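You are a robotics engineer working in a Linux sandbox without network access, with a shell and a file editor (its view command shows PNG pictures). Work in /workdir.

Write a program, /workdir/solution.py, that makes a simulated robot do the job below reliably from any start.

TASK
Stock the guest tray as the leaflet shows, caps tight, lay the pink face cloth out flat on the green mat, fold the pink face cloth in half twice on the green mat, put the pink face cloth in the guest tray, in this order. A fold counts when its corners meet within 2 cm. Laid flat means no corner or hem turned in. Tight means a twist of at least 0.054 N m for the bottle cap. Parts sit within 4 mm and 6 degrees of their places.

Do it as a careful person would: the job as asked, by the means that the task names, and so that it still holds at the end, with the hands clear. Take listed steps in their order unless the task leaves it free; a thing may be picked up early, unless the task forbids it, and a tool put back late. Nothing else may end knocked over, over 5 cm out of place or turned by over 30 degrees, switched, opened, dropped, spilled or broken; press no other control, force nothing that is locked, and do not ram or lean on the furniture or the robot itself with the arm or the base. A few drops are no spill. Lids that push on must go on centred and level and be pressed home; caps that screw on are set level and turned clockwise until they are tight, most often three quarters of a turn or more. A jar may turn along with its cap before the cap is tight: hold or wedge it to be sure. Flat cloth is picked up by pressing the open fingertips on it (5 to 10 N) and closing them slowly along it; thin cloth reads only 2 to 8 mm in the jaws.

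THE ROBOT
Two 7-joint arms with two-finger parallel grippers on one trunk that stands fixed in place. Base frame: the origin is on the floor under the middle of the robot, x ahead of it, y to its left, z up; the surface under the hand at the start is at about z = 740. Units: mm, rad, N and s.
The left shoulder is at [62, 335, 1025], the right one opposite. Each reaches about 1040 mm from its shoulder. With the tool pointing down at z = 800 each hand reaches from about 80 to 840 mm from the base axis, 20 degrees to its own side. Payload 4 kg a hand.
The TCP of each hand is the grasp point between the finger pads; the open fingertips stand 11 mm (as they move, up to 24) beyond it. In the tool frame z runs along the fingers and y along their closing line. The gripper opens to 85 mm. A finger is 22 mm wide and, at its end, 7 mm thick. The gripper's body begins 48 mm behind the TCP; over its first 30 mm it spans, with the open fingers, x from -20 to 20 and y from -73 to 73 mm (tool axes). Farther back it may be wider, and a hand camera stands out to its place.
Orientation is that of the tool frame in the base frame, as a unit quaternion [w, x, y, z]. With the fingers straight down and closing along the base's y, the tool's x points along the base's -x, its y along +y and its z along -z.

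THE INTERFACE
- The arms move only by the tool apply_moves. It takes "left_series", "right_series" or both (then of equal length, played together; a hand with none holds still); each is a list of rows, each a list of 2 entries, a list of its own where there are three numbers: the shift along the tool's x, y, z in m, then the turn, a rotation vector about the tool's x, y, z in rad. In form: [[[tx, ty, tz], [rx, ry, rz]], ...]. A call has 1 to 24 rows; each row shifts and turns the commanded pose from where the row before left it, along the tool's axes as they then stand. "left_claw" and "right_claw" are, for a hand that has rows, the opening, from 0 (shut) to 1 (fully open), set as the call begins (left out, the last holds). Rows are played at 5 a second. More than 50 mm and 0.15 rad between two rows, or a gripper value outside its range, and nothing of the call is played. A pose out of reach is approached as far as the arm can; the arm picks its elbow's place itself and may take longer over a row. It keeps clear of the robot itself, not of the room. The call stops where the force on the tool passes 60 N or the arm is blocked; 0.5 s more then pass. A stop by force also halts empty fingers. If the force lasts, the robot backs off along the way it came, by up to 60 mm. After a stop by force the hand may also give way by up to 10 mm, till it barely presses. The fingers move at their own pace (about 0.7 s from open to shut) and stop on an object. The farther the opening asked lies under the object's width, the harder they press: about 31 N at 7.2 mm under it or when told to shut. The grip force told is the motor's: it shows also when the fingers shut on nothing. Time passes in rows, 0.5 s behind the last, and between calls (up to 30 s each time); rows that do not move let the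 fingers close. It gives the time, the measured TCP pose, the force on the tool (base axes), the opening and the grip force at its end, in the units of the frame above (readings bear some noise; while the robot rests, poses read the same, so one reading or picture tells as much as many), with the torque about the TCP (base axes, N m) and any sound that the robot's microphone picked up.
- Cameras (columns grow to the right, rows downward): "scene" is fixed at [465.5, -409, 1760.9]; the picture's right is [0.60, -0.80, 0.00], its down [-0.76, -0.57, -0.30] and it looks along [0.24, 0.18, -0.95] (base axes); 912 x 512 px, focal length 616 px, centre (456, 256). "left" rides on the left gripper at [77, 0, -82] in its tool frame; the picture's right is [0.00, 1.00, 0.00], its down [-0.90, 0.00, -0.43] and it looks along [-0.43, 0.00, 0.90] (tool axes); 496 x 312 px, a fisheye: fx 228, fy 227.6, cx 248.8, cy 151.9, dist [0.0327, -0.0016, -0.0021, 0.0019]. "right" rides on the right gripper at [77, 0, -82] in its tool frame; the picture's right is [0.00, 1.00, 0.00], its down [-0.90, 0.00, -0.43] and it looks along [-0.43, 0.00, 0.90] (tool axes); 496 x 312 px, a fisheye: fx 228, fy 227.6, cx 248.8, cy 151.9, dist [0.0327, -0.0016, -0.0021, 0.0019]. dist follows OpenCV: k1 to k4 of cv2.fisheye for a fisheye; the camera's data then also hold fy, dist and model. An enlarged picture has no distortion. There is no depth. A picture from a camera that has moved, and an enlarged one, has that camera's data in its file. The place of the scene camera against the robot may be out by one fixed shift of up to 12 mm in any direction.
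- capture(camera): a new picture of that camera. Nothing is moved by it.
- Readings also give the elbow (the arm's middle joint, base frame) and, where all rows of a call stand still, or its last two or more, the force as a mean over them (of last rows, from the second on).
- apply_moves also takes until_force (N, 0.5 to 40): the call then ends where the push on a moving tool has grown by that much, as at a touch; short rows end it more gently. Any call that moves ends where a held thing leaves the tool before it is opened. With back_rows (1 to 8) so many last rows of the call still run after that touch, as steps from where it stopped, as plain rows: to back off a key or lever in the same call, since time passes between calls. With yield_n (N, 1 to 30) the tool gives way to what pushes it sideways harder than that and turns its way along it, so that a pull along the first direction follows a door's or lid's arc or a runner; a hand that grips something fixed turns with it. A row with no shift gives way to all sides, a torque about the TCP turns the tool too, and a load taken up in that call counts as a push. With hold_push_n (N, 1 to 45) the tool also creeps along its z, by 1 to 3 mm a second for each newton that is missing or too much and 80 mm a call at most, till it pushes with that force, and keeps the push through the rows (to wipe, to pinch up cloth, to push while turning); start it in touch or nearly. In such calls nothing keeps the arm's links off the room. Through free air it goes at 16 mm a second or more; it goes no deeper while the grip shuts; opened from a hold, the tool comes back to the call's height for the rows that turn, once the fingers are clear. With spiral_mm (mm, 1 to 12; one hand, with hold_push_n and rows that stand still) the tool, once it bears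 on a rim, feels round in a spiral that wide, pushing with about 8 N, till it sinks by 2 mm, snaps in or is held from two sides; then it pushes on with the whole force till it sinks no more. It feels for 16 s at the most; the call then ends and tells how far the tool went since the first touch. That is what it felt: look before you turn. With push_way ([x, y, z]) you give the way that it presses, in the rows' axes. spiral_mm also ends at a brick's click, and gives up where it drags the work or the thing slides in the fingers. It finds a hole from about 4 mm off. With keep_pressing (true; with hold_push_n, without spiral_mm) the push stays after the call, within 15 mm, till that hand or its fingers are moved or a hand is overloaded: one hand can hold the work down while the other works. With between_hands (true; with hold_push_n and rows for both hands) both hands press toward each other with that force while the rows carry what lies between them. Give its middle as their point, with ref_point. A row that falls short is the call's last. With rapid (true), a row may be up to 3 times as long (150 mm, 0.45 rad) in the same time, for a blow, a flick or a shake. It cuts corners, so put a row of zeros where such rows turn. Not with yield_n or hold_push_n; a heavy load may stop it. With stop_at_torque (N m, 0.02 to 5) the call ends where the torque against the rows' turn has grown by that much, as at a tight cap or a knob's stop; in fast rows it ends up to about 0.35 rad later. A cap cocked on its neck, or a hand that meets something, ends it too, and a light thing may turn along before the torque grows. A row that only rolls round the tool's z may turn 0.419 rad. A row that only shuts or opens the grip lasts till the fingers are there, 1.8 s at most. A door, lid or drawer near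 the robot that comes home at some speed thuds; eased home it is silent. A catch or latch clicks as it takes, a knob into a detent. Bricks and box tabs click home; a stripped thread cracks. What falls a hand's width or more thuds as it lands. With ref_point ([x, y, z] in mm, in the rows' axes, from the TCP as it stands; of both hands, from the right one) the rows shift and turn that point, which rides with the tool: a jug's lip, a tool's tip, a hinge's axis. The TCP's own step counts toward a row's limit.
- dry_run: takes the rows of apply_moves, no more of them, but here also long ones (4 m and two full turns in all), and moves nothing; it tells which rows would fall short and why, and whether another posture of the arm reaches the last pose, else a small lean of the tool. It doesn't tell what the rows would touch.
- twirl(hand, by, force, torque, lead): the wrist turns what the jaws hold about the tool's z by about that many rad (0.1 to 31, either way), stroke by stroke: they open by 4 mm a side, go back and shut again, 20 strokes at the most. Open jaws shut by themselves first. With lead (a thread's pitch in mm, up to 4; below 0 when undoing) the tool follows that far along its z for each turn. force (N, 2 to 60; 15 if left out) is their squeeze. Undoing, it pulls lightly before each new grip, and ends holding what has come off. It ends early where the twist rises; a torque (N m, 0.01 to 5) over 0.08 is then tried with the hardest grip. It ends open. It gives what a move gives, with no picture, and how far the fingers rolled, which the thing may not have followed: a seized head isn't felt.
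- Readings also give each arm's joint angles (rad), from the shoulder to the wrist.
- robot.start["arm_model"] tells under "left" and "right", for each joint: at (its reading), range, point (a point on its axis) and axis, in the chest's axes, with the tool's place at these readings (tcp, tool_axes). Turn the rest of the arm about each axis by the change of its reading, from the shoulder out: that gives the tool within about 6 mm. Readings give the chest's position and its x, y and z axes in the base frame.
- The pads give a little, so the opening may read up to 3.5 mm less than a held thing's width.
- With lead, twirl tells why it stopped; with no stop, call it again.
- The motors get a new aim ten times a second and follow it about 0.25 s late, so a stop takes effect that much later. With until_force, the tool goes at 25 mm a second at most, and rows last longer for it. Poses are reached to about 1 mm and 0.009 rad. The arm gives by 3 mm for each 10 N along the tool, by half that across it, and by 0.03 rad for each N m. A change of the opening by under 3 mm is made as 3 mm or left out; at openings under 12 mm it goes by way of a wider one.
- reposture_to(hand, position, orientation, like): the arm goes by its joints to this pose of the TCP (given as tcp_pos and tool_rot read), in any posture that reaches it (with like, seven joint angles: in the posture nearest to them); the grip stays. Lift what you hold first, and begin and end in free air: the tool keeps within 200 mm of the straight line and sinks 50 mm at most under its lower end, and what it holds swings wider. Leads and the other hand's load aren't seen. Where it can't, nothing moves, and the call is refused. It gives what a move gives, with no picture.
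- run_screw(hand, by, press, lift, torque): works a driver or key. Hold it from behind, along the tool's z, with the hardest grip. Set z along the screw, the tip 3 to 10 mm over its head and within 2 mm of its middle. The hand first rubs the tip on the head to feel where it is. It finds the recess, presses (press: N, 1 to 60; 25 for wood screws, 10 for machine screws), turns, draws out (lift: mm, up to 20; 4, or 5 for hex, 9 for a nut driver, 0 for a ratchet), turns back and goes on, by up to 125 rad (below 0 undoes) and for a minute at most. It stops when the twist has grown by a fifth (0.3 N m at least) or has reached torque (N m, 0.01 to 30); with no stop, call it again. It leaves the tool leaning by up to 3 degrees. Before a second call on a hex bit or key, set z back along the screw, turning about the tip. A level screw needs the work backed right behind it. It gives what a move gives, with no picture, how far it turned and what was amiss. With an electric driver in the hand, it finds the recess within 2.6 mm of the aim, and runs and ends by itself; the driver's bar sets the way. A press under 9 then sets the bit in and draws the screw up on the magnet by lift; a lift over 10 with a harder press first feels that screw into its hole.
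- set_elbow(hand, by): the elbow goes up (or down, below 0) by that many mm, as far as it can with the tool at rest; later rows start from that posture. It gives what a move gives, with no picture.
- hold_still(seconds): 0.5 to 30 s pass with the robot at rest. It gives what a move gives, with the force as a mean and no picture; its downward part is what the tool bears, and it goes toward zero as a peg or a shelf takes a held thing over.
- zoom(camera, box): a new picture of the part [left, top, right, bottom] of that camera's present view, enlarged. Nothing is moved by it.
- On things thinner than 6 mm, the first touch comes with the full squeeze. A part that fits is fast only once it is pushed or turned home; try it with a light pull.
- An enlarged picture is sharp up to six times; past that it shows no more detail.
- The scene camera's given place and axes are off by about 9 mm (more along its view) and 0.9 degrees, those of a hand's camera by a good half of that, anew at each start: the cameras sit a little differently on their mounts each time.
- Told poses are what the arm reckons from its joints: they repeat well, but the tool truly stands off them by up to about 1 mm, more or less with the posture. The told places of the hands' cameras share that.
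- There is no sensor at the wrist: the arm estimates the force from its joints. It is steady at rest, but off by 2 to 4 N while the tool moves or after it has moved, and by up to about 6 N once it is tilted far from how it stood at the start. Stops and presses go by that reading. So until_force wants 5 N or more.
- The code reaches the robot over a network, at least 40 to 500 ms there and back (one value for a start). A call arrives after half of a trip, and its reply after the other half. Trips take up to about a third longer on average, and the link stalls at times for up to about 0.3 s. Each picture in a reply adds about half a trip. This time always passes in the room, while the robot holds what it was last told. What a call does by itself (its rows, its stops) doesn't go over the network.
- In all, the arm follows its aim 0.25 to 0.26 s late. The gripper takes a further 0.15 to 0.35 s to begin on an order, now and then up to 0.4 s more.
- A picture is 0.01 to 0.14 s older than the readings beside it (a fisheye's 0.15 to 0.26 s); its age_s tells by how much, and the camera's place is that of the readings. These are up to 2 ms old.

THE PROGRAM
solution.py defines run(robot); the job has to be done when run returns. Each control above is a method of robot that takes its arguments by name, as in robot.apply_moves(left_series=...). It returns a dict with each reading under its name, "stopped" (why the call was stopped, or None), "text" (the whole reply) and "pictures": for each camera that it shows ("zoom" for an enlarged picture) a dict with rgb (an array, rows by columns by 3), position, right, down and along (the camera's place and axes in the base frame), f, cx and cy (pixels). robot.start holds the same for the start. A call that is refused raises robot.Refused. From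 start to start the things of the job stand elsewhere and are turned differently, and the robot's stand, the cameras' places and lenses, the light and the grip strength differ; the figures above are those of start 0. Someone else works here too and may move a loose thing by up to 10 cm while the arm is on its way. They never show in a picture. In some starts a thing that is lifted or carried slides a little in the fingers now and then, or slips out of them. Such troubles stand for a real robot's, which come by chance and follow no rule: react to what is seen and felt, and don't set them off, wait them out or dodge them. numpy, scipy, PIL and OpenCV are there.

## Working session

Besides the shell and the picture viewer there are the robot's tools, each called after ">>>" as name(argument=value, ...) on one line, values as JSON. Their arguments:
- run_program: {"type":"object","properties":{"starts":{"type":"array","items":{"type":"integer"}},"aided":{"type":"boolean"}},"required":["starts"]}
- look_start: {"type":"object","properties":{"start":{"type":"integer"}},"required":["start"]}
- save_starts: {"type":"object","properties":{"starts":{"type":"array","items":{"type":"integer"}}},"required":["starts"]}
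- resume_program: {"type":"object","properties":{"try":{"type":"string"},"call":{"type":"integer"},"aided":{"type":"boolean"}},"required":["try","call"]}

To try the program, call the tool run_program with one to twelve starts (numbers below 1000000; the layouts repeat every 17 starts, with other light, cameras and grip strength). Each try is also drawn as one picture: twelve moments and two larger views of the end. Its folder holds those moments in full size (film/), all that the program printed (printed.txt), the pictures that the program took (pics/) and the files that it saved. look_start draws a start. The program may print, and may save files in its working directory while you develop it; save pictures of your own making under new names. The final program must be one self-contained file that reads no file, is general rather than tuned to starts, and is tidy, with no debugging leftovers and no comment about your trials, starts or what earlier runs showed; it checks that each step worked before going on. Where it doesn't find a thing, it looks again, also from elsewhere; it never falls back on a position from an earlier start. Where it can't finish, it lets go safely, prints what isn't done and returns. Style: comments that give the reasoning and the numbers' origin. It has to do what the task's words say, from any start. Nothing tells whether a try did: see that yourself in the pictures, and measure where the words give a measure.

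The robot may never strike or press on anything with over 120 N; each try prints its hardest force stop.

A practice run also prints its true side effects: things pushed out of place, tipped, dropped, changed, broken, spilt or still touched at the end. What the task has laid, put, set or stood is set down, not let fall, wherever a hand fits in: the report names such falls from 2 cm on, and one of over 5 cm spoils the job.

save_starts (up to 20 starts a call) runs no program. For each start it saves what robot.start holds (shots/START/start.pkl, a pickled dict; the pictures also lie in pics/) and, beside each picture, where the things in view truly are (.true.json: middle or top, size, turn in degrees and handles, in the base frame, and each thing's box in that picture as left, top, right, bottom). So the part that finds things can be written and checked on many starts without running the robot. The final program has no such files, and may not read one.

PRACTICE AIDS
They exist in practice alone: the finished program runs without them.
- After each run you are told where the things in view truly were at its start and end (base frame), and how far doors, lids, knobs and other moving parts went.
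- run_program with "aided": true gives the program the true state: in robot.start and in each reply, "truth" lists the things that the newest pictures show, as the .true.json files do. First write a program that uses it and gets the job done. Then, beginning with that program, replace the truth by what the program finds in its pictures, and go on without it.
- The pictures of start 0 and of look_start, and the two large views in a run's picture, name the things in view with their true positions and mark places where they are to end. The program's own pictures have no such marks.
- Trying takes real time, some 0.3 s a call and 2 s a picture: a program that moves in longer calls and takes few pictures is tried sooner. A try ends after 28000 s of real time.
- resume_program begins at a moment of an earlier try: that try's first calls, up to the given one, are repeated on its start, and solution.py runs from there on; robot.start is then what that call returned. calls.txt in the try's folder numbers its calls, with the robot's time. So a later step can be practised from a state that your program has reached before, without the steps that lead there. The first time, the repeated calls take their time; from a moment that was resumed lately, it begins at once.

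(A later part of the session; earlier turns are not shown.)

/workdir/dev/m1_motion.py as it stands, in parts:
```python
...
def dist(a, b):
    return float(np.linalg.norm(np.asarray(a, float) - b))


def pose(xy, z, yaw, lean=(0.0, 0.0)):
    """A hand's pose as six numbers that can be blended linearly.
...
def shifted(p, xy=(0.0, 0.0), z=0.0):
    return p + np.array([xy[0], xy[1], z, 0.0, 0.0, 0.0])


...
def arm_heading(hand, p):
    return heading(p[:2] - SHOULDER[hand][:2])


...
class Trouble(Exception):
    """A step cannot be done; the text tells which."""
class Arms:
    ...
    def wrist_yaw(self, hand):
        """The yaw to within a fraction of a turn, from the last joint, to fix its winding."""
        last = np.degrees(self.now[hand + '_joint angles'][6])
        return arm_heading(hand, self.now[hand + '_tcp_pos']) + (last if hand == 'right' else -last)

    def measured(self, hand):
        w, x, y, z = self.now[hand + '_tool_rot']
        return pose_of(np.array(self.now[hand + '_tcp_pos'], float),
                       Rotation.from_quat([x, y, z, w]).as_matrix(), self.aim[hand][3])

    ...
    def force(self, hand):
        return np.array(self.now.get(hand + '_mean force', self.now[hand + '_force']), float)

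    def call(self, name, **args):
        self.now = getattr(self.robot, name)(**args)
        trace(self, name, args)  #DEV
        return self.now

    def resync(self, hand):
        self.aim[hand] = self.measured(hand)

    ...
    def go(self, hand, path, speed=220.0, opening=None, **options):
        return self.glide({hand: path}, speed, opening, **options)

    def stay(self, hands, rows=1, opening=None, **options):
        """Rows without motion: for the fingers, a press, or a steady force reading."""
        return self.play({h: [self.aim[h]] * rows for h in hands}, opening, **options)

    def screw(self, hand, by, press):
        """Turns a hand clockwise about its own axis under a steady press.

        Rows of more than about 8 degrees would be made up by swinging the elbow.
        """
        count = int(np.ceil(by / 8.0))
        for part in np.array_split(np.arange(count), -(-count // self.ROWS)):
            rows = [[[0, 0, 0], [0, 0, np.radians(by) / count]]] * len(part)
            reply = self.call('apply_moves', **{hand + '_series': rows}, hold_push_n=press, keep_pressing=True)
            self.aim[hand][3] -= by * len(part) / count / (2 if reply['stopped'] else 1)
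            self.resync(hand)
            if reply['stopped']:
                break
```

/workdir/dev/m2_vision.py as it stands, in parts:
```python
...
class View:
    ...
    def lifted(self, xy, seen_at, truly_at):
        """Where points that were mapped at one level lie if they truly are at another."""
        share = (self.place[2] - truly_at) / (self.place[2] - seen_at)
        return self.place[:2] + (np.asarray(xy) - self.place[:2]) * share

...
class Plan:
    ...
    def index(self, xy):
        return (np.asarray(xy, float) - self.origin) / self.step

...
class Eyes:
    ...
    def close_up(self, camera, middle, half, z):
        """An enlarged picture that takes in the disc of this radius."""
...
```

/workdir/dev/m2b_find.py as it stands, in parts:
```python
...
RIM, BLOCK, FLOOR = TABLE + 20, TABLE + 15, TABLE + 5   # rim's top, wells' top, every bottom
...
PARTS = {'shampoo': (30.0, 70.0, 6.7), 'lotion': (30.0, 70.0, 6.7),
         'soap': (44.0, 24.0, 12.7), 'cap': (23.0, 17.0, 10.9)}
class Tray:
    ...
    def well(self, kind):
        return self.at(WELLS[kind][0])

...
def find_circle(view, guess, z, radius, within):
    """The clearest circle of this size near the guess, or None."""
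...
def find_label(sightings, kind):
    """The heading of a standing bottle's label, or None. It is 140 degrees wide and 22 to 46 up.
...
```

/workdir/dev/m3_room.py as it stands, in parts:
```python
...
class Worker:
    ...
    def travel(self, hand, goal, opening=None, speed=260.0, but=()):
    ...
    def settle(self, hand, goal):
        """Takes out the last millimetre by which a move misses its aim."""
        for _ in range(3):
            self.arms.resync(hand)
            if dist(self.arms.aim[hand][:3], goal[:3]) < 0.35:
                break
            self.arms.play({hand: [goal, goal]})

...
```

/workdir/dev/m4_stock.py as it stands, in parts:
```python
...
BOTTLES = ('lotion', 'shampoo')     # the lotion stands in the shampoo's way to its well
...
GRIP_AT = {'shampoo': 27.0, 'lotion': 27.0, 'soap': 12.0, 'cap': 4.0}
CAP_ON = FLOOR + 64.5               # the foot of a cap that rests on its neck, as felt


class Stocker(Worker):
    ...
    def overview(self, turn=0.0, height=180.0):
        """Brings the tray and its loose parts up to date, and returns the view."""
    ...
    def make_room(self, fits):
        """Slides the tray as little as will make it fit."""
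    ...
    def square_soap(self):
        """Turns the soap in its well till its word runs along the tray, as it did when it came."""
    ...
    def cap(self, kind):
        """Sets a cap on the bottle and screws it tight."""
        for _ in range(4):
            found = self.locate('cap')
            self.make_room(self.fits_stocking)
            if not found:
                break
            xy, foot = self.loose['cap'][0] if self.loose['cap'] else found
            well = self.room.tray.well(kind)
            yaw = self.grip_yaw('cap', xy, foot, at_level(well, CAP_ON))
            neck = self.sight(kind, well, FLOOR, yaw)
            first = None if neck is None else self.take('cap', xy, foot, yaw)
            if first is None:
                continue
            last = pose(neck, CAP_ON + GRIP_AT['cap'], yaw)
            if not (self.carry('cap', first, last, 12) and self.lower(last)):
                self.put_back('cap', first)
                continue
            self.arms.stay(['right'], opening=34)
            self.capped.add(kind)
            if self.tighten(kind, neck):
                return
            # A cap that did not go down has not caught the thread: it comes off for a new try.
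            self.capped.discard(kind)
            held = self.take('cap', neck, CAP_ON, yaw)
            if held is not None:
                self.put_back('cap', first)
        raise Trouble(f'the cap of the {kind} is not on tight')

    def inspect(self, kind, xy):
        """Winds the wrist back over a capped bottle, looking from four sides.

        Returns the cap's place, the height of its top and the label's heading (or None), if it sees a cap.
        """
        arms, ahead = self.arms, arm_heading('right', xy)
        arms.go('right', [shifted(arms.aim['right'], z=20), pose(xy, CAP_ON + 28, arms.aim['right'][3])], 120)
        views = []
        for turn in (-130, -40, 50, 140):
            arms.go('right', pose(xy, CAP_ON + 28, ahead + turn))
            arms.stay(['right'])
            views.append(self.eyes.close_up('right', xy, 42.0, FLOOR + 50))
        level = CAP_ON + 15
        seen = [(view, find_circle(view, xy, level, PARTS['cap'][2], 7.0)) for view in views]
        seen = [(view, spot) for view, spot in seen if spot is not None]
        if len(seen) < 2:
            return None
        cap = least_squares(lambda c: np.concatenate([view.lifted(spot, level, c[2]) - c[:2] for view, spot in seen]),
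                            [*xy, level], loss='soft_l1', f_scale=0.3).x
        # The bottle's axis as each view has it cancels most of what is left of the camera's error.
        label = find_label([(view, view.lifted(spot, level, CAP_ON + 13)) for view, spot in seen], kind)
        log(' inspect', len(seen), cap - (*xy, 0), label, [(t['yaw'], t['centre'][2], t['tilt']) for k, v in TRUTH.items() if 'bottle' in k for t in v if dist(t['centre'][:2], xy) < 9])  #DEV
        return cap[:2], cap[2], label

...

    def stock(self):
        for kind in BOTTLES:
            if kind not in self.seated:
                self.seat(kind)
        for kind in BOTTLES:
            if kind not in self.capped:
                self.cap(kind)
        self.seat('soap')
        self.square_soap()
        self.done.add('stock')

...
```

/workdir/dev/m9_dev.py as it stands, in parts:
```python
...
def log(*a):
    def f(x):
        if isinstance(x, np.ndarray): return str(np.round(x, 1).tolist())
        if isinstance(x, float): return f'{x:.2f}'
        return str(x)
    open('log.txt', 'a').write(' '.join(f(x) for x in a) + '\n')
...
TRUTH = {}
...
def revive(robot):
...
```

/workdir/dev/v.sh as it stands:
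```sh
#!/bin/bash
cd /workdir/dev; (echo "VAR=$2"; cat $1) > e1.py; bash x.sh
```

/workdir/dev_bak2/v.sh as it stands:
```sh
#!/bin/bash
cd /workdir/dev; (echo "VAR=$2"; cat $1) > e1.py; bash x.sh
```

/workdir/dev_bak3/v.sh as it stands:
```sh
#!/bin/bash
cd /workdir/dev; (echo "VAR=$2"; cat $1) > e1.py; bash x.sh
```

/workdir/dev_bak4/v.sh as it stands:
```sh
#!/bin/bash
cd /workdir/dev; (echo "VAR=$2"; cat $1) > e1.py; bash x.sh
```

```bash
cd /workdir; cat dev/m2_vision.py dev/m2b_find.py dev/m2c_shape.py
```

```text
# ---------------------------------------------------------------- pictures

CAMERA_AT = np.array([77.0, 0.0, -82.0])    # a hand's camera in the tool frame


class View:
    """A picture with its camera. fix is the mount's error: a shift and a turn in camera axes."""

    def __init__(self, picture, fix):
        self.picture = picture
        self.rgb = picture['rgb']
        told = np.column_stack([picture['right'], picture['down'], picture['along']])
        self.place = np.asarray(picture['position'], float) + told @ fix[:3]
        self.axes = told @ Rotation.from_rotvec(np.radians(fix[3:])).as_matrix()
        self.focal = np.array([picture['f'], picture.get('fy', picture['f'])])
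        self.centre = np.array([picture['cx'], picture['cy']]) - 0.5    # pixel 0 spans 0 to 1
        self.fisheye = picture.get('model') == 'fisheye'

    def bend(self, angle):
        k, t = self.picture['dist'], angle ** 2
        return angle * (1 + t * (k[0] + t * (k[1] + t * (k[2] + t * k[3]))))

    def pixel(self, points):
        d = (np.asarray(points, float) - self.place) @ self.axes
        if self.fisheye:
            r = np.hypot(d[..., 0], d[..., 1]) + 1e-9
            scale = self.bend(np.minimum(np.arctan2(r, d[..., 2]), 1.5)) / r
        else:
            scale = 1 / np.maximum(d[..., 2], 1e-3)
        return self.centre + self.focal * d[..., :2] * scale[..., None]

    def ray(self, pixels):
        d = (np.asarray(pixels, float) - self.centre) / self.focal
        if self.fisheye:
            r = np.hypot(d[..., 0], d[..., 1]) + 1e-9
            angle = r.copy()
            for _ in range(6):
                angle = angle + (r - self.bend(angle))
            d = d * (np.tan(angle) / r)[..., None]
        return np.concatenate([d, np.ones_like(d[..., :1])], -1) @ self.axes.T

    def ground(self, pixels, z):
        """Where the pixels' rays meet the level z."""
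        ray = self.ray(pixels)
        return self.place[:2] + ray[..., :2] * ((z - self.place[2]) / ray[..., 2:])

    def lifted(self, xy, seen_at, truly_at):
        """Where points that were mapped at one level lie if they truly are at another."""
        share = (self.place[2] - truly_at) / (self.place[2] - seen_at)
        return self.place[:2] + (np.asarray(xy) - self.place[:2]) * share

    def sample(self, points, image=None):
        uv = self.pixel(points).astype(np.float32)
        flat = uv.reshape(len(uv), -1, 2)
        out = cv2.remap(self.rgb if image is None else image, flat, None, cv2.INTER_LINEAR)
        return out.reshape(uv.shape[:-1] + out.shape[2:])


def at_level(xy, z):
    xy = np.asarray(xy, float)
    return np.concatenate([xy, np.broadcast_to(z, xy.shape[:-1])[..., None]], -1)


def chroma(rgb):
    """log(red / green) and log(blue / green): these change little with light and shade."""
    logs = np.log(rgb.astype(np.float32) + 4)
    return logs[..., 0] - logs[..., 1], logs[..., 2] - logs[..., 1]


class Plan:
    """A view redrawn as seen from straight above, true for things at the level z."""

    def __init__(self, view, middle, half, z, step=1.0):
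        self.view, self.z, self.step = view, z, step
        self.origin = np.asarray(middle[:2], float) - half
        count = int(2 * half / step) + 1
        self.grid = self.origin + step * np.stack(np.meshgrid(*[np.arange(count)] * 2), -1)
        points = at_level(self.grid, z)
        self.rgb = view.sample(points)
        self.seen = view.sample(points, np.full(view.rgb.shape[:2], 255, np.uint8)) == 255
        smooth = cv2.GaussianBlur(self.rgb.astype(np.float32), (0, 0), 0.9)
        self.grey = smooth.mean(2)
        self.red, self.blue = chroma(smooth)
        # Wood, tray, orange and greys all lie on one line in chroma; across it the pink cloth
        # reads about +0.32 and the green mat about -0.35.
        self.rosy = self.red + 0.6 * self.blue
        self.warm = self.red - self.blue    # along that line: greys 0, wood 0.3, the tray 0.75
        self.lit = self.seen & (self.grey > 0.25 * np.median(self.grey[self.seen], overwrite_input=True)
                                if self.seen.any() else False)

    def index(self, xy):
        return (np.asarray(xy, float) - self.origin) / self.step

    def value(self, image, xy):
        ij = self.index(xy)
        return ndimage.map_coordinates(image.astype(np.float32), [ij[..., 1], ij[..., 0]], order=1)

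    def tidy(self, mask, size):
        """Removes specks, then fills cracks, of about this size."""
        k = cv2.getStructuringElement(cv2.MORPH_ELLIPSE, (int(size / self.step) | 1,) * 2)
        mask = cv2.morphologyEx(mask.astype(np.uint8), cv2.MORPH_OPEN, k)
        return cv2.morphologyEx(mask, cv2.MORPH_CLOSE, k) > 0

    def outlines(self, mask, least):
        """The outlines of the mask's patches of at least this area, the largest first."""
        found = cv2.findContours(mask.astype(np.uint8), cv2.RETR_EXTERNAL, cv2.CHAIN_APPROX_NONE)[0]
        lines = [self.origin + self.step * c[:, 0].astype(float) for c in found]
        return sorted((c for c in lines if area(c) >= least), key=area, reverse=True)

    def pink(self):
        sure = self.tidy(self.lit & (self.rosy > 0.16) & (self.blue > -0.3), 7)
        if not sure.any():
            return sure
        # The white balance follows what fills the picture, so the cut follows the cloth's own hue.
        cut = np.median(self.rosy[sure]) - 0.17
        near = ndimage.binary_dilation(sure, iterations=int(10 / self.step))
        bright = self.grey > 0.3 * np.percentile(self.grey[sure], 75)      # the black fingers may be tinged too
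        return self.tidy(self.lit & near & bright & (self.rosy > cut) & (self.blue > -0.35), 2)

    def green(self):
        return self.tidy(self.lit & (self.rosy < -0.15) & (self.red < -0.06) & (self.blue < 0.05), 3)


def area(outline):
    return abs(cv2.contourArea(np.asarray(outline, np.float32)))


def evened(outline):
    """The outline anticlockwise, lightly smoothed, with a point every millimetre."""
    if cv2.contourArea(outline.astype(np.float32), True) < 0:
        outline = outline[::-1]
    ring = ndimage.gaussian_filter1d(outline, 1.0, axis=0, mode='wrap')
    ring = np.vstack([ring, ring[:1]])
    along = np.concatenate([[0], np.cumsum(np.linalg.norm(np.diff(ring, axis=0), axis=1))])
    at = np.arange(0, along[-1] - 0.5)
    return np.column_stack([np.interp(at, along, ring[:, i]) for i in (0, 1)])


class Eyes:
    """Takes pictures and keeps each camera's mounting error."""

    def __init__(self, arms):
        self.arms = arms
        self.fix = {camera: np.zeros(6) for camera in HANDS}
        self.models = {}

    def capture(self, camera):
        reply = self.arms.robot.capture(camera=camera)
        note_truth(reply)  #DEV
        self.models[camera] = reply['pictures'][camera]
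        return View(self.models[camera], self.fix[camera])

    def lens(self, camera):
        """The camera's whole view as it now stands, for aiming an enlargement; no picture."""
        if camera not in self.models:
            return self.capture(camera)
        p = self.arms.measured(camera)
        own = axes(p) @ np.array([[0, -0.902, -0.431], [1, 0, 0], [0, -0.431, 0.902]])
        return View(dict(self.models[camera], position=tcp(p) + axes(p) @ CAMERA_AT,
                         right=own[:, 0], down=own[:, 1], along=own[:, 2]), self.fix[camera])

    def close_up(self, camera, middle, half, z):
        """An enlarged picture that takes in the disc of this radius."""
        lens = self.lens(camera)
        ring = lens.pixel(at_level(middle[:2] + half * way(np.arange(0, 360, 15)).T, z))
        size = lens.rgb.shape[1::-1]
        low = np.clip(ring.min(0), 0, np.subtract(size, 24))
        high = np.clip(ring.max(0), low + 24, size)
        reply = self.arms.robot.zoom(camera=camera, box=[int(v) for v in (*low, *high)])
        note_truth(reply)  #DEV
        return View(reply['pictures']['zoom'], self.fix[camera])


def vantage(xy, height, yaw, lean):
    """A pose that puts a hand's camera this high straight above a point."""
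    p = pose(xy, 0, yaw, lean * way(yaw))
    p[:3] += at_level(xy, TABLE + height) - (tcp(p) + axes(p) @ CAMERA_AT)
    return p


# ---------------------------------------------------------------- round things

def tones(rgb, blur):
    """Log brightness and the two chromas as channels, weighted so that their edges count alike."""
    smooth = cv2.GaussianBlur(rgb.astype(np.float32), (0, 0), blur)
    red, blue = chroma(smooth)
    return np.dstack([0.5 * np.log(smooth.mean(2) + 4), 1.5 * red, blue])


def rim_score(plan, radius):
    """For each cell, how clear an edge runs round it at this radius, from 0 to 1."""
    tone = tones(plan.rgb, 0.8 / plan.step)
    gy, gx = np.gradient(tone, plan.step, axis=(0, 1))
    total = np.zeros(tone.shape[:2], np.float32)
    angles = np.arange(0, 360, 15)
    for c, s in way(angles).T:
        across = np.linalg.norm(gx * c + gy * s, axis=2)
        along = np.linalg.norm(gy * c - gx * s, axis=2)
        edge = np.clip((across - along) / 0.05, 0, 1).astype(np.float32) * plan.seen
        shift = np.float32([[1, 0, -c * radius / plan.step], [0, 1, -s * radius / plan.step]])
        total += cv2.warpAffine(edge, shift, total.shape[::-1])
    return total / len(angles)


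def fit_circle(view, guess, z, radius, slack=2.5):
    """A level circle's middle, from the edge found along 72 spokes, and the share that agree."""
    spokes = way(np.arange(0, 360, 5)).T
    middle = np.asarray(guess, float)
    for reach in (slack, 1.5):
        radii = radius + np.arange(-reach - 1, reach + 1.01, 0.1)
        strip = view.sample(at_level(middle + spokes[:, None] * radii[:, None], z))
        tone = tones(cv2.GaussianBlur(strip.astype(np.float32), (0, 0), 2.5, sigmaY=0.5), 0.5)
        slope = np.linalg.norm(np.gradient(tone, 0.1, axis=1), axis=2)[:, 10:-10]
        found = middle + spokes * radii[10:-10][slope.argmax(1)][:, None]
        weight = np.clip(slope.max(1) / 0.08, 0, 1)
        fit = least_squares(lambda c: np.append((np.linalg.norm(found - c[:2], axis=1) - c[2]) * weight,
                                                2 * (c[2] - radius)),
                            [*middle, radius], loss='cauchy', f_scale=0.3)
        middle = fit.x[:2]
    miss = np.abs(np.linalg.norm(found - middle, axis=1) - fit.x[2])
    fit_circle.radius = fit.x[2]  #DEV
    return middle, float(np.mean((miss < 0.6) & (weight > 0.3)))


# ---------------------------------------------------------------- the tray and its parts

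# The tray as measured in pictures of it; its x points away from the end with the wells.
TRAY_HALF = np.array([130.0, 93.0])
RIM, BLOCK, FLOOR = TABLE + 20, TABLE + 15, TABLE + 5   # rim's top, wells' top, every bottom
INSIDE, INSIDE_HALF = np.array([34.0, 0.0]), np.array([89.0, 86.0])     # the open part
# The leaflet's plan: orange shampoo in the small end well, blue lotion next, soap in the big one.
# The radii are those halfway down the wells' 1 mm chamfers.
WELLS = {'shampoo': ((-92.0, 59.0), 15.75), 'lotion': ((-92.0, 7.0), 15.75), 'soap': ((-92.0, -53.0), 22.75)}
# Each part: its diameter and height, and the radius of the disc on its top by which it is found
# (a bottle's white seal, the soap's green label).
PARTS = {'shampoo': (30.0, 70.0, 6.7), 'lotion': (30.0, 70.0, 6.7),
         'soap': (44.0, 24.0, 12.7), 'cap': (23.0, 17.0, 10.9)}


class Tray:
    def __init__(self, middle, yaw):
        self.middle, self.yaw = np.asarray(middle, float), float(yaw)

    def at(self, local):
        return self.middle + np.asarray(local, float) @ spin(self.yaw).T

    def local(self, xy):
        return (np.asarray(xy, float) - self.middle) @ spin(self.yaw)

    def well(self, kind):
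        return self.at(WELLS[kind][0])

    def corners(self):
        return self.at(TRAY_HALF * [(1, 1), (-1, 1), (-1, -1), (1, -1)])

    def outside(self, xy):
        """The distance beyond the rim; below zero within it."""
        over = np.abs(self.local(xy)) - TRAY_HALF
        return np.linalg.norm(np.maximum(over, 0), axis=-1) + np.minimum(over.max(-1), 0)


def find_tray(view, around, half=420.0):
    """The tray's outline, good to a few mm but not yet which end is which, and its score."""
    plan = Plan(view, around, half, RIM - 4, 4.0)
    ground = plan.lit & (np.abs(plan.rosy) < 0.13)
    if ground.sum() < 2000:
        return None, 0.0
    # The tray is about 0.4 warmer than the counter, which fills most of any wide picture; the
    # yellow shirt is warmer still. What is hidden counts neither way.
    warm = plan.warm - np.median(plan.warm[ground & (plan.warm > np.percentile(plan.warm[ground], 30))])
    vote = np.where(plan.lit, np.where((warm > 0.15) & (plan.rosy < 0.13) & (plan.rosy > -0.2), 1.0, -1.0), 0.0)
    vote = np.pad(vote.astype(np.float32), 48)
    cells = 4.0 * np.stack(np.meshgrid(*[np.arange(-48, 49)] * 2), -1)
    best = (0.0, None)
    for yaw in range(0, 180, 3):
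        beyond = Tray((0, 0), yaw).outside(cells)
        inner, outer = beyond < 0, (beyond >= 0) & (beyond < 24)
        stencil = (inner / inner.sum() - outer / outer.sum()).astype(np.float32) / 2
        score = cv2.matchTemplate(vote, stencil, cv2.TM_CCORR)
        if score.max() > best[0]:
            best = (float(score.max()), Tray(plan.grid[np.unravel_index(score.argmax(), score.shape)], yaw))
    return best[1], best[0]


def fit_rim(view, tray):
    """Snaps the tray's outline to where its colour ends. Returns it and the share that agree."""
    spots, normals = [], []
    for axis, side in ((0, 1), (0, -1), (1, 1), (1, -1)):
        normal = side * np.eye(2)[axis]
        for t in np.linspace(-0.9, 0.9, 30):
            spots.append((normal + t * np.eye(2)[1 - axis]) * TRAY_HALF)
            normals.append(normal)
    spots, normals = np.array(spots), np.array(normals)
    for reach in (12.0, 4.0):
        out = normals @ spin(tray.yaw).T
        # A side that faces the camera ends at its foot, any other at its top.
        level = np.where(((view.place[:2] - tray.at(spots)) * out).sum(1) > 0, TABLE, RIM - 1)
        steps = np.arange(-reach - 3, reach + 3.01, 0.25)
        line = tray.at(spots)[:, None] + out[:, None] * steps[:, None]
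        strip = view.sample(at_level(line, level[:, None])).astype(np.float32)
        red, blue = chroma(cv2.GaussianBlur(strip, (0, 0), 4, sigmaY=0.6))
        # The rim is 0.25 or more warmer than what lies beyond it; steps further in must not count.
        warm = np.minimum(red - blue, (red - blue)[:, -6:].mean(1, keepdims=True) + 0.25)
        drop = -np.gradient(warm, 0.25, axis=1)[:, 12:-12]
        found = line[np.arange(len(line)), 12 + drop.argmax(1)]
        weight = np.clip(drop.max(1) / 0.05, 0, 1)
        fit = least_squares(lambda t: ((Tray(t[:2], t[2]).local(found) - spots) * normals).sum(1) * weight,
                            [*tray.middle, tray.yaw], loss='cauchy', f_scale=1.0)
        tray = Tray(fit.x[:2], fit.x[2])
    return tray, float(np.mean((np.abs(fit.fun) < 2.5) & (weight > 0.5)))


def find_circle(view, guess, z, radius, within):
    """The clearest circle of this size near the guess, or None."""
    plan = Plan(view, guess, radius + within + 3, z, 0.5)
    score = rim_score(plan, radius) * (np.linalg.norm(plan.grid - guess, axis=2) <= within)
    if score.max() < 0.5:
        return None
    best = ndimage.gaussian_filter(score, 1.5)
    middle, agree = fit_circle(view, plan.grid[np.unravel_index(best.argmax(), best.shape)], z, radius)
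    return middle if agree > 0.5 else None


def find_well(view, guess, radius, within):
    """A well's middle, or None. Both edges of the chamfer are fitted: one alone misleads by 0.7 mm."""
    rough = find_circle(view, guess, BLOCK, radius, within)
    if rough is None:
        return None
    plan = Plan(view, rough, radius + 5, BLOCK, 0.125)
    slope = np.linalg.norm(np.gradient(np.log(plan.grey + 4), plan.step), axis=0)
    edge = np.log(ndimage.gaussian_filter(slope, 0.7) + 0.03)
    edge -= ndimage.gaussian_filter(edge, 0.5 / plan.step)      # thin lines count, shadows do not
    spokes = way(np.arange(0, 360, 5)).T
    shifts = np.stack(np.meshgrid(*[np.arange(-2.4, 2.41, 0.12)] * 2), -1).reshape(-1, 2)
    scores = []
    for r in radius + np.arange(-0.45, 1.0, 0.15):      # wells differ in their play
        rings = np.vstack([rough + spokes * (r + 0.5), view.lifted(rough + spokes * (r - 0.5), BLOCK - 1, BLOCK)])
        scores.append(plan.value(edge, rings + shifts[:, None]).sum(1))
    find_well.r = radius - 0.45 + 0.15 * np.max(scores, 1).argmax()  #DEV
    return rough + shifts[np.max(scores, 0).argmax()]


def find_parts(view, kind, around, half, z=None):
    """Where parts of this kind stand upright, the clearest first."""
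    _, height, radius = PARTS[kind]
    z = FLOOR + height if z is None else z
    plan = Plan(view, around, half, z, 0.5 if half < 60 else 0.8)
    score = ndimage.gaussian_filter(rim_score(plan, radius), 0.6 / plan.step)
    peaks = (score == ndimage.maximum_filter(score, int(radius / plan.step))) & (score > 0.6)
    spokes = way(np.arange(0, 360, 10)).T
    found = []
    for guess in plan.grid[peaks][np.argsort(-score[peaks])][:40]:
        (red, blue, grey), (red_out, blue_out, grey_out) = (
            [plan.value(channel, guess + r * spokes) for channel in (plan.red, plan.blue, plan.grey)]
            for r in (0.75 * radius, radius + 3))
        red, blue, grey = np.median(red), np.median(blue), np.median(grey)
        plain = abs(red) < 0.2 and abs(blue) < 0.27
        if kind == 'lotion':
            fits = plain and np.mean((red_out < red - 0.2) & (blue_out > blue + 0.12)) > 0.35
        elif kind == 'shampoo':
            fits = plain and np.mean((red_out > red + 0.35) & (blue_out < blue - 0.75)) > 0.35
        elif kind == 'soap':
            fits = np.mean((red_out > red + 0.12) & (blue_out > blue + 0.1) & (grey_out > 1.3 * grey)) > 0.7
        else:
            bottle = (blue_out > blue + 0.12) | (red_out > red + 0.45)
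            fits = (plain and grey < np.median(plan.grey[plan.seen]) and red - blue < 0.22
                    and (z > RIM + 20 or bottle.mean() < 0.3))
        if fits:
            middle, agree = fit_circle(view, guess, z, radius)
            if agree > 0.6 and all(dist(middle, other) > 2 * radius for other in found):
                found.append(middle)
    return found


def find_label(sightings, kind):
    """The heading of a standing bottle's label, or None. It is 140 degrees wide and 22 to 46 up.

    sightings are views from all round, each with the bottle's place as that view shows it.
    """
    around = np.arange(360.0)
    steps, counts = np.zeros(360), np.zeros(360)
    for view, xy in sightings:
        wall = np.array([at_level(xy + PARTS['lotion'][0] / 2 * way(around).T, TABLE + z) for z in range(25, 45)])
        # White stands out in the colour that the bottle lacks; the upper quartile skips the print.
        white = np.log(np.percentile(view.sample(wall)[..., 0 if kind == 'lotion' else 2], 75, axis=0) + 4)
        facing = np.abs(wrap(around - heading(view.place[:2] - xy))) < 50
        steps += facing * (np.roll(white, -3) - np.roll(white, 3))
        counts += facing
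    steps = ndimage.gaussian_filter1d(steps / np.maximum(counts, 1), 2.0, mode='wrap')
    score = np.roll(steps, 70) - np.roll(steps, -70)
    if score.max() < 0.35:
        return None
    # Each edge is placed by itself; their mean is free of any error in the label's width.
    near = score.argmax() + np.arange(-14, 15)
    edges = [np.maximum(sign * steps[(near - sign * 70) % 360], 0) ** 3 for sign in (1, -1)]
    return float(np.mean([near @ edge / edge.sum() for edge in edges if edge.max() > 0.15 ** 3]) % 360)


def find_lettering(view, xy):
    """The heading, to within a half turn, of the white word on the soap's label."""
    _, height, radius = PARTS['soap']
    plan = Plan(view, xy, radius, FLOOR + height, 0.2)
    disc = np.linalg.norm(plan.grid - xy, axis=2) < radius - 1.5
    ink = disc & (plan.grey > np.percentile(plan.grey[disc], [50, 98]).mean())
    return heading(fit_line(plan.grid[ink], way(0))[1]) - 1.6     # the letters' ink slants by this much


def border(points, facing, spread):
    """The straight side of a patch that faces about this way, as (normal, offset)."""
    sides = []
    for angle in np.arange(facing - spread, facing + spread + 0.1, 0.5):
        reach = points @ way(angle)
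        offset = np.percentile(reach, 99.8)
        sides.append((np.sum(reach > offset - 8), angle, offset))
    _, angle, offset = max(sides)
    return way(angle), offset


# ---------------------------------------------------------------- the cloth in pictures

def fit_line(points, toward):
    """A point on the line through the points, and its direction, which runs about this way."""
    middle = points.mean(0)
    along = np.linalg.svd(points - middle, full_matrices=False)[2][0]
    return middle, along * np.sign(along @ toward)


def crossing(first, second):
    (p, u), (q, v) = first, second
    return p + u * ((q - p) @ perp(v)) / (u @ perp(v) + 1e-9)


class Corner:
    """A sharp point of the outline, and how likely it is one of the cloth's own corners."""

    def __init__(self, outline, at):
        self.at = at
        sides = [outline[(at + sign * np.arange(5, 50)) % len(outline)] for sign in (1, -1)]
        lines = [fit_line(side[:25], side[24] - side[0]) for side in sides]
        bend = max(np.std(side @ perp(fit_line(side, side[-1] - side[0])[1])) for side in sides)
        self.angle = (heading(lines[1][1]) - heading(lines[0][1])) % 360
        self.inward = heading(lines[0][1]) + self.angle / 2
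        blunt = dist(crossing(*lines), outline[at])
        self.xy = crossing(*lines) if blunt < 6 else outline[at]
        # An own corner is square and sharp, between straight hems; where folds meet it is round.
        flaws = ((self.angle - 92) / 30, max(blunt - 2.5, 0) / 1.8, max(bend - 0.5, 0) / 1.2)
        self.merit = max(float(np.exp(-np.sum(np.square(flaws)))), 0.02)

    def spot(self, inside):
        """Where to pinch: this far inside both hems."""
        return self.xy + way(self.inward) * inside * min(1 / np.sin(np.radians(self.angle / 2)), 2.0)


class Shape:
    """The cloth as one picture shows it."""

    def __init__(self, plan, outline):
        self.plan, self.outline, self.area = plan, evened(outline), area(outline)
        moments = cv2.moments(outline.astype(np.float32))
        self.middle = np.array([moments['m10'], moments['m01']]) / moments['m00']

    def thickest(self):
        """The point that lies deepest within the outline; the middle of a bent heap may be bare."""
        spots = self.middle + np.stack(np.meshgrid(*[np.arange(-80.0, 81, 8)] * 2), -1).reshape(-1, 2)
        ring = self.outline.astype(np.float32)
        return max(spots, key=lambda spot: cv2.pointPolygonTest(ring, tuple(spot), True))

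    def corners(self):
        ring, angle = self.outline, 0
        for k in (10, 20):
            on, back = np.roll(ring, -k, 0) - ring, np.roll(ring, k, 0) - ring
            angle = angle + np.degrees(np.arctan2(*back.T[::-1]) - np.arctan2(*on.T[::-1])) % 360 / 2
        sharp = (angle == ndimage.minimum_filter1d(angle, 31, mode='wrap')) & (angle < 135)
        return [Corner(ring, at) for at in np.flatnonzero(sharp)]

    def hems(self):
        """Pairs of corners, anticlockwise, that may be the ends of one hem: (merit, first, second)."""
        corners, count, found = self.corners(), len(self.outline), []
        for first in corners:
            for second in corners:
                length, span = (second.at - first.at) % count, dist(first.xy, second.xy)
                if 130 < span < 2 * HALF + 12:
                    # A hem that waves up and down looks short; one that is hidden in part, long.
                    miss = (length - 2 * HALF) / (45 if length < 2 * HALF else 70)
                    between = sum(1 - 0.6 * c.angle / 135 for c in corners if 0 < (c.at - first.at) % count < length)
                    fit = max(np.exp(-miss ** 2 - between), 0.1 * span / (2 * HALF))
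                    found.append((first.merit * second.merit * fit, first, second))
        return sorted(found, key=lambda hem: -hem[0])

    def box(self, ahead):
        """The four-sided figure that fits best: near right, far right, far left and near left."""
        turn = cv2.minAreaRect(self.outline.astype(np.float32))[2]
        turn, lines = ahead + wrap(turn - ahead, 90), []
        for normal in way(turn + np.array([180, 270, 0, 90])).T:
            out, along = self.outline @ normal, self.outline @ perp(normal)
            side = self.outline[(out > out.max() - 35) & (along > along.min() + 20) & (along < along.max() - 20)]
            for slack in (12, 5, 3):
                lines_now = fit_line(side, perp(normal))
                miss = np.abs((side - lines_now[0]) @ perp(lines_now[1]))
                side = side[miss <= max(slack, np.median(miss))]
            lines.append(lines_now)
        return np.array([crossing(lines[i], lines[(i + 1) % 4]) for i in range(4)])

    def dents(self, box):
        """How far the outline strays from the box, at its worst."""
        edges = np.vstack(np.linspace(box, np.roll(box, -1, 0), 60))
        apart = np.linalg.norm(edges[:, None] - self.outline[::2], axis=2)
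        return float(max(apart.min(0).max(), apart.min(1).max()))


def side_lengths(box):
    """Those of the right, far, left and near side."""
    return np.linalg.norm(np.roll(box, -1, 0) - box, axis=1)
```

```bash
cd /workdir; cat > dev/e_cap.py <<'EOF'
def state(w, kind, tag):
    xy = w.room.tray.well(kind)
    w.arms.stay(['right']); w.eyes.close_up('right', xy, 42.0, FLOOR + 50)
    log('X state', tag, [(k, t['yaw'], t['centre'][2], t.get('tilt')) for k, v in TRUTH.items() for t in v if 'centre' in t and dist(t['centre'][:2], xy) < 9])
def twist(a, by, press, thr):
    n = int(by / 2.5); y0 = a.measured('right')[3]
    opt = dict(hold_push_n=press, keep_pressing=True) if press else {}
    r = a.call('apply_moves', right_series=[[[0, 0, 0], [0, 0, np.radians(2.5)]]] * n, stop_at_torque=thr, **opt)
    a.resync('right')
    log('X twist', press, thr, 'turned', y0 - a.aim['right'][3], r['stopped'], r['right_torque'], r['right_force'], r['right_grip_force'])
def run(robot):
    w, _ = revive(robot); a = w.arms; w.done = {'stock'}
    LIMIT[0] = robot.start['clock'] + 600
    a.aim['right'] = pose((0, 0), 0, a.wrist_yaw('right')); a.resync('right'); a.resync('left'); a.adrift = set()
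    try:
        w.overview()
        log('X soap', [(t['yaw'], t['centre']) for t in TRUTH.get('soap', [])], list(TRUTH), w.room.tray.yaw)
        w.square_soap()
        w.overview()
        log('X soap', [(k, t['yaw'], t['centre']) for k, v in TRUTH.items() if 'soap' in k for t in v], w.room.tray.yaw)
        kind = 'lotion'; xy = w.room.tray.well(kind); ahead = arm_heading('right', xy)
        w.travel('right', pose(xy, CAP_ON + 28, ahead + 60), 34)
        xy, top, label = w.inspect(kind, xy)
        a.go('right', pose(xy, CAP_ON + 28, ahead + 40))
        state(w, kind, 'first')
        for thr in (0.02, 0.04):
            twist(a, 25, 0, thr); a.go('right', pose(xy, CAP_ON + 28, ahead + 40))
        for press, thrs in ((5, (0.03, 0.054, 0.08)), (11, (0.054, 0.07, 0.09, 0.12)), (15, (0.07, 0.09, 0.12, 0.16))):
            for thr in thrs:
                grip = pose(xy, top - 10, ahead + 40)
                a.go('right', grip, 80); w.settle('right', grip); a.stay(['right'], opening=0)
                a.stay(['right'], 4, hold_push_n=press, keep_pressing=True)
                twist(a, 30, press, thr)
                a.stay(['right'], opening=34)
                a.go('right', [shifted(a.aim['right'], z=20), pose(xy, CAP_ON + 28, ahead + 40)])
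            state(w, kind, f'press {press}')
        for press, thrs in ((25, (0.09, 0.12, 0.16, 0.22)),):
            for thr in thrs:
                a.stay(['right'], opening=0)
                a.go('right', pose(xy, top + 5, ahead + 40), 80); w.settle('right', pose(xy, top + 5, ahead + 40))
                a.go('right', pose(xy, top - 3, ahead + 40), 20, until_force=8)
                a.stay(['right'], 5, hold_push_n=press, keep_pressing=True)
                twist(a, 30, press, thr)
                a.go('right', [shifted(a.aim['right'], z=20), pose(xy, CAP_ON + 28, ahead + 40)]); a.stay(['right'], opening=34)
                state(w, kind, f'top {press}')
    except Trouble as e: print(e)
EOF
bash dev/v.sh e_cap.py 0
```

```text
built
```

>>> resume_program(try="057_start305", call=475, aided=true)

```text
start 305: the program ran to its end; ended at 967 s after 189 calls; force stops 0; side effects: none; picture: runs/059_start305/film.png
truly, at the start (base frame, mm): guest tray middle [482.0, -415.0, 750.0], turned -126.0 degrees; little shampoo bottle middle [470.0, -509.0, 780.0], turned -126.0 degrees; little lotion bottle middle [529.0, -429.0, 780.0], turned -126.0 degrees; round soap middle [403.0, -453.0, 757.0], turned -126.0 degrees; bottle cap middle [465.0, -438.0, 753.0], turned -126.0 degrees; bottle cap middle [454.0, -369.0, 753.0], turned -126.0 degrees; pink face cloth middle [749.0, -421.0, 762.0], its own corners [[758.0, -341.0, 744.0], [696.0, -420.0, 743.0], [755.0, -561.0, 743.0], [831.0, -351.0, 744.0]], 33% lying open; green mat top [640.0, -115.0, 740.0], turned -90.0 degrees; guest tray inside top [462.0, -442.0, 745.0], turned -126.0 degrees; yellow t-shirt middle [624.0, 155.0, 763.0], its own corners (two of the hem,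 then the upper outer ends) [[535.0, 135.0, 742.0], [605.0, 76.0, 755.0], [679.0, 67.0, 751.0], [589.0, 256.0, 741.0]], the middle of its top edge [731.0, 122.0, 754.0], 24% lying open
truly, at the end (base frame, mm): guest tray middle [487.0, -413.0, 750.0], turned -127.0 degrees; little shampoo bottle middle [591.0, -375.0, 780.0], turned -125.0 degrees; little lotion bottle middle [550.0, -344.0, 780.0], turned 175.0 degrees; round soap middle [501.0, -309.0, 757.0], turned -127.0 degrees; bottle cap middle [591.0, -375.0, 814.0], turned 55.0 degrees; bottle cap middle [550.0, -344.0, 814.0], turned -5.0 degrees; pink face cloth middle [464.0, -431.0, 759.0], its own corners [[557.0, -420.0, 751.0], [557.0, -424.0, 758.0], [551.0, -429.0, 780.0], [549.0, -427.0, 748.0]], 26% lying open; green mat top [640.0, -115.0, 740.0], turned -90.0 degrees; guest tray inside top [467.0, -439.0, 745.0], turned -127.0 degrees; folded blue t-shirt middle [611.0, 394.0, 770.0], turned -89.0 degrees; folded blue t-shirt middle [607.0, 387.0, 750.0], turned -91.0 degrees; yellow t-shirt middle [624.0, 155.0, 763.0], its own corners (two of the hem, then the upper outer ends) [[535.0, 135.0, 742.0], [605.0, 76.0, 755.0], [679.0, 67.0, 751.0], [589.0, 256.0, 741.0]], the middle of its top edge [731.0, 122.0, 754.0], 24% lying open
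```

```bash
cd /workdir; cut -c1-260 runs/059_start305/log.txt; cat runs/059_start305/printed.txt
```

```text
revived 699.60 745.80
tray [486.9, -413.3] 233.10 1.00 [([486.0, -413.0, 750.0], -127.0)]
{}
X soap [] ['guest tray', 'little shampoo bottle', 'little lotion bottle', 'round soap', 'bottle cap', 'pink face cloth', 'green mat', 'guest tray inside', 'folded blue t-shirt', 'yellow t-shirt'] 233.10
 soap off -6.72
 soap off 0.24
tray [486.7, -413.2] 233.01 1.00 [([486.0, -413.0, 750.0], -127.0)]
{}
X soap [('round soap', -127.0, [499.0, -309.0, 757.0])] 233.01
 inspect 4 [1.3, -0.5, 820.5] 144.64 [(-125.0, 780.0, 0), (55.0, 814.0, 0)]
X state first [('little lotion bottle', -125.0, 780.0, 0), ('bottle cap', 55.0, 814.0, 0)]
  ! 798.20 ['stopped in row 2 (right hand): the torque grew by the amount asked; the commanded pose is now the measured one']
X twist 0 0.02 turned 0.58 stopped in row 2 (right hand): the torque grew by the amount asked; the commanded pose is now the measured one [0.02, -0.07, -0.02] [-0.1, -0.8, -0.1] 0.00
  ! 800.30 ['stopped in row 4 (right hand): the torque grew by the amount asked; the commanded pose is now the measured one']
X twist 0 0.04 turned 5.40 stopped in row 4 (right hand): the torque grew by the amount asked; the commanded pose is now the measured one [0.1, 0.0, 0.08] [0.4, -1.0, -0.1] 0.10
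  ! 807.40 ['stopped in row 3 (right hand): the torque grew by the amount asked; the commanded pose is now the measured one']
X twist 5 0.03 turned 1.45 stopped in row 3 (right hand): the torque grew by the amount asked; the commanded pose is now the measured one [0.04, -0.02, 0.3] [0.6, -1.1, 1.3] 32.50
  ! 817.60 ['stopped in row 3 (right hand): the torque grew by the amount asked; the commanded pose is now the measured one']
X twist 5 0.05 turned 2.17 stopped in row 3 (right hand): the torque grew by the amount asked; the commanded pose is now the measured one [0.07, -0.02, 0.06] [-0.2, -0.2, 0.7] 32.90
X twist 5 0.08 turned 29.68 None [0.04, 0.12, 0.11] [-2.9, -1.0, 5.3] 33.30
X state press 5 [('little lotion bottle', -158.0, 780.0, 0), ('bottle cap', 22.0, 814.0, 0)]
  ! 842.60 ['stopped in row 2 (right hand): the torque grew by the amount asked; the commanded pose is now the measured one']
X twist 11 0.05 turned 0.47 stopped in row 2 (right hand): the torque grew by the amount asked; the commanded pose is now the measured one [-0.09, 0.01, 0.05] [-0.1, -0.7, 0.8] 32.80
  ! 849.50 ['stopped in row 2 (right hand): the torque grew by the amount asked; the commanded pose is now the measured one']
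X twist 11 0.07 turned 0.62 stopped in row 2 (right hand): the torque grew by the amount asked; the commanded pose is now the measured one [0.08, -0.15, 0.18] [0.1, -0.8, 0.1] 32.30
  ! 859.50 ['stopped in row 2 (right hand): the torque grew by the amount asked; the commanded pose is now the measured one']
X twist 11 0.09 turned 1.34 stopped in row 2 (right hand): the torque grew by the amount asked; the commanded pose is now the measured one [0.17, -0.04, 0.06] [-0.7, -1.6, 0.3] 33.20
  ! 869.80 ['stopped in row 3 (right hand): the torque grew by the amount asked; the commanded pose is now the measured one']
X twist 11 0.12 turned 5.07 stopped in row 3 (right hand): the torque grew by the amount asked; the commanded pose is now the measured one [0.29, -0.03, 0.08] [-0.5, -1.4, 0.7] 33.30
X state press 11 [('little lotion bottle', -165.0, 780.0, 0), ('bottle cap', 15.0, 814.0, 0)]
  ! 881.50 ['stopped in row 2 (right hand): the torque grew by the amount asked; the commanded pose is now the measured one']
X twist 15 0.07 turned 0.83 stopped in row 2 (right hand): the torque grew by the amount asked; the commanded pose is now the measured one [0.06, -0.04, 0.19] [-0.8, -1.0, -0.1] 32.90
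  ! 891.10 ['stopped in row 3 (right hand): the torque grew by the amount asked; the commanded pose is now the measured one']
X twist 15 0.09 turned 2.68 stopped in row 3 (right hand): the torque grew by the amount asked; the commanded pose is now the measured one [0.01, 0.03, -0.02] [-0.2, -0.9, 0.2] 32.80
  ! 899.00 ['stopped in row 3 (right hand): the torque grew by the amount asked; the commanded pose is now the measured one']
X twist 15 0.12 turned 3.15 stopped in row 3 (right hand): the torque grew by the amount asked; the commanded pose is now the measured one [-0.07, 0.08, 0.02] [1.0, -1.1, 0.0] 32.70
  ! 909.80 ['stopped in row 4 (right hand): the torque grew by the amount asked; the commanded pose is now the measured one']
X twist 15 0.16 turned 6.27 stopped in row 4 (right hand): the torque grew by the amount asked; the commanded pose is now the measured one [-0.01, -0.05, 0.01] [-0.6, -1.0, -0.4] 32.60
X state press 15 [('little lotion bottle', -175.0, 780.0, 0), ('bottle cap', 4.0, 814.0, 0)]
  ! 920.00 ["stopped in row 4 (right hand): the force on the tool changed by as much as was asked; the commanded pose now lies on the row's line, as far along as the tool got"]
  ! 922.60 ['stopped in row 2 (right hand): the torque grew by the amount asked; the commanded pose is now the measured one']
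X twist 25 0.09 turned 1.45 stopped in row 2 (right hand): the torque grew by the amount asked; the commanded pose is now the measured one [-0.06, -0.02, 0.07] [-1.3, -0.3, 1.6] 22.90
X state top 25 [('little lotion bottle', -177.0, 780.0, 0), ('bottle cap', 3.0, 814.0, 0)]
  ! 932.60 ["stopped in row 4 (right hand): the force on the tool changed by as much as was asked; the commanded pose now lies on the row's line, as far along as the tool got"]
  ! 935.20 ['stopped in row 2 (right hand): the torque grew by the amount asked; the commanded pose is now the measured one']
X twist 25 0.12 turned 0.58 stopped in row 2 (right hand): the torque grew by the amount asked; the commanded pose is now the measured one [0.04, 0.24, 0.12] [0.6, -1.3, 1.4] 23.30
X state top 25 [('little lotion bottle', -178.0, 780.0, 0), ('bottle cap', 2.0, 814.0, 0)]
  ! 944.90 ["stopped in row 4 (right hand): the force on the tool changed by as much as was asked; the commanded pose now lies on the row's line, as far along as the tool got"]
  ! 948.20 ['stopped in row 4 (right hand): the torque grew by the amount asked; the commanded pose is now the measured one']
X twist 25 0.16 turned 6.96 stopped in row 4 (right hand): the torque grew by the amount asked; the commanded pose is now the measured one [0.13, 0.01, 0.21] [-1.5, -1.6, 2.2] 26.40
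X state top 25 [('little lotion bottle', 180.0, 780.0, 0), ('bottle cap', 0.0, 814.0, 0)]
  ! 958.50 ["stopped in row 4 (right hand): the force on the tool changed by as much as was asked; the commanded pose now lies on the row's line, as far along as the tool got"]
  ! 962.90 ['stopped in row 7 (right hand): the torque grew by the amount asked; the commanded pose is now the measured one']
X twist 25 0.22 turned 14.19 stopped in row 7 (right hand): the torque grew by the amount asked; the commanded pose is now the measured one [0.05, 0.0, 0.22] [-1.4, -0.6, 2.7] 23.30
X state top 25 [('little lotion bottle', 175.0, 780.0, 0), ('bottle cap', -5.0, 814.0, 0)]
```

```bash
cd /workdir; mkdir -p dev_bak5; cp dev/*.py dev_bak5/; python3 - <<'EOF'
import re
p='dev/m1_motion.py'; s=open(p).read()
old=s[s.index("    def screw(self, hand, by, press):"):]
new='''    def screw(self, hand, by, press, step=8.0, **options):
        """Turns a hand clockwise about its own axis under a steady press. Returns why it stopped, or None.

        Steps of more than about 8 degrees a row would be made up by swinging the elbow.
        """
        count = int(np.ceil(by / step))
        for part in np.array_split(np.arange(count), -(-count // self.ROWS)):
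            rows = [[[0, 0, 0], [0, 0, np.radians(by) / count]]] * len(part)
            reply = self.call('apply_moves', **{hand + '_series': rows}, hold_push_n=press, keep_pressing=True, **options)
            self.aim[hand][3] -= by * len(part) / count / (2 if reply['stopped'] else 1)
            self.resync(hand)
            if reply['stopped']:
                return reply['stopped']
        return None
'''
s=s.replace(old,new); open(p,'w').write(s)

p='dev/m4_stock.py'; s=open(p).read()
old=s[s.index("    def inspect(self, kind, xy):"):s.index("    def stock(self):")]
new='''    def look_round(self, kind, xy):
        """Winds the wrist back over a capped bottle, looking from four sides.

        Returns the cap's place, the height of its top and the label's heading (or None), if it sees a cap.
        """
        arms, ahead = self.arms, arm_heading('right', xy)
        arms.go('right', [shifted(arms.aim['right'], z=20), pose(xy, CAP_ON + 28, arms.aim['right'][3])], 120)
        views = []
        for turn in (-130, -40, 50, 140):
            arms.go('right', pose(xy, CAP_ON + 28, ahead + turn), opening=CAP_OPENING)
            arms.stay(['right'])
            views.append(self.eyes.close_up('right', xy, 42.0, FLOOR + 50))
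        level = CAP_ON + 15
        seen = [(view, find_circle(view, xy, level, PARTS['cap'][2], 7.0)) for view in views]
        seen = [(view, spot) for view, spot in seen if spot is not None]
        if len(seen) < 2:
            return None
        cap = least_squares(lambda c: np.concatenate([view.lifted(spot, level, c[2]) - c[:2] for view, spot in seen]),
                            [*xy, level], loss='soft_l1', f_scale=0.3).x
        # The bottle's axis as each view has it cancels most of what is left of the camera's error.
        label = find_label([(view, view.lifted(spot, level, CAP_ON + 13)) for view, spot in seen], kind)
        log(' inspect', len(seen), cap - (*xy, 0), label, [(t['yaw'], t['centre'][2], t['tilt']) for k, v in TRUTH.items() if 'bottle' in k for t in v if dist(t['centre'][:2], xy) < 9])  #DEV
        return cap[:2], cap[2], label

    def inspect(self, kind, xy):
        """What look_round tells; if the cap is not there, the tray may have been moved and is sought anew."""
        state = self.look_round(kind, xy)
        if state is None:
            self.overview()
            self.make_room(self.fits_stocking)
            well = self.room.tray.well(kind)
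            self.travel('right', pose(well, self.OVER, arm_heading('right', well)), CAP_OPENING)
            state = self.look_round(kind, well)
        return state

    def wring(self, xy, top):
        """Twists a cap by its top, under the shut fingertips. Tells whether the torque asked was felt.

        Unlike a grip, this can press with 25 N, which hold the bottle against 0.2 N m. The stop is
        set to over twice the 0.054 asked, since the reading rises by up to 0.05 in free air.
        """
        arms, stop = self.arms, None
        over = pose(xy, top + 8, arms.aim['right'][3])
        arms.stay(['right'], opening=0)
        arms.go('right', over, 80)
        self.settle('right', over)
        if arms.go('right', shifted(over, z=-13), 20, until_force=8):
            arms.stay(['right'], 5, hold_push_n=25, keep_pressing=True)
            stop = arms.screw('right', 45.0, 25, step=2.5, stop_at_torque=0.12)
        log(' wring', stop, arms.aim['right'] - over)  #DEV
        return stop is not None and 'torque' in stop

    def tighten(self, kind, xy):
        """Screws the cap down and proves it tight. Tells whether it caught the thread.

        A press holds the bottle, whose foot takes some 0.008 N m for each newton. The tight cap then
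        turns the bottle on till its label faces as in the leaflet.
        """
        arms, stroke = self.arms, 275.0     # what the wrist can turn in one go
        state, sunk, tight = self.inspect(kind, xy), False, False
        rest = state and state[1]
        for count in range(8):
            if state is None or (count == 3 and not sunk):
                break
            xy, top, label = state
            owed = 0 if label is None else (label - self.room.tray.yaw + 90) % 360
            if tight and not 3.5 < owed < 355:
                break
            grip = pose(xy, CAP_ON + 5.5 + top - rest, arms.aim['right'][3])
            arms.go('right', grip, 80)
            self.settle('right', grip)
            arms.stay(['right'], opening=0)
            # The cap slides through the fingers at about 0.7 times the grip force.
            press = 5.0 if tight else float(np.clip(0.58 * arms.now['right_grip_force'], 11, 16))
            arms.stay(['right'], 4, hold_push_n=press, keep_pressing=True)
            arms.screw('right', min(owed - 1, stroke) if tight else stroke, press)
            arms.stay(['right'], opening=CAP_OPENING)
            state = self.inspect(kind, xy)
            sunk = sunk or (state is not None and state[1] < rest - 1.8)
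            # While the thread runs, a stroke takes the cap down by 2.3.
            if sunk and not tight and state is not None and state[1] > top - 1.2:
                tight = self.wring(*state[:2])
                state = self.inspect(kind, state[0])
        if sunk and not tight:
            raise Trouble(f'the cap of the {kind} is on, but not known to be tight')
        return sunk

'''
s=s.replace(old,new)
s=s.replace("self.arms.stay(['right'], opening=34)","self.arms.stay(['right'], opening=CAP_OPENING)")
s=s.replace("CAP_ON = FLOOR + 64.5               # the foot of a cap that rests on its neck, as felt\n","CAP_ON = FLOOR + 64.5               # the foot of a cap that rests on its neck, as felt\nCAP_OPENING = 34.0                  # frees a cap, and lets the fingers turn beside the other bottle\n")
open(p,'w').write(s)
EOF
cat > dev/e_cap.py <<'EOF'
def run(robot):
    w, _ = revive(robot); a = w.arms; w.done = {'stock'}
    LIMIT[0] = robot.start['clock'] + 600
    a.aim['right'] = pose((0, 0), 0, a.wrist_yaw('right')); a.resync('right'); a.resync('left'); a.adrift = set()
    try:
        w.overview()
        for kind in BOTTLES:
            xy = w.room.tray.well(kind); ahead = arm_heading('right', xy)
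            if kind == 'lotion': xy = xy + (25, -20)
            w.travel('right', pose(xy, CAP_ON + 28, ahead + 60), 34)
            state = w.inspect(kind, xy)
            for _ in range(2):
                log('X', w.wring(*state[:2]))
                state = w.inspect(kind, state[0])
    except Trouble as e: print(e)
EOF
bash dev/v.sh e_cap.py 0
```

```text
built
```

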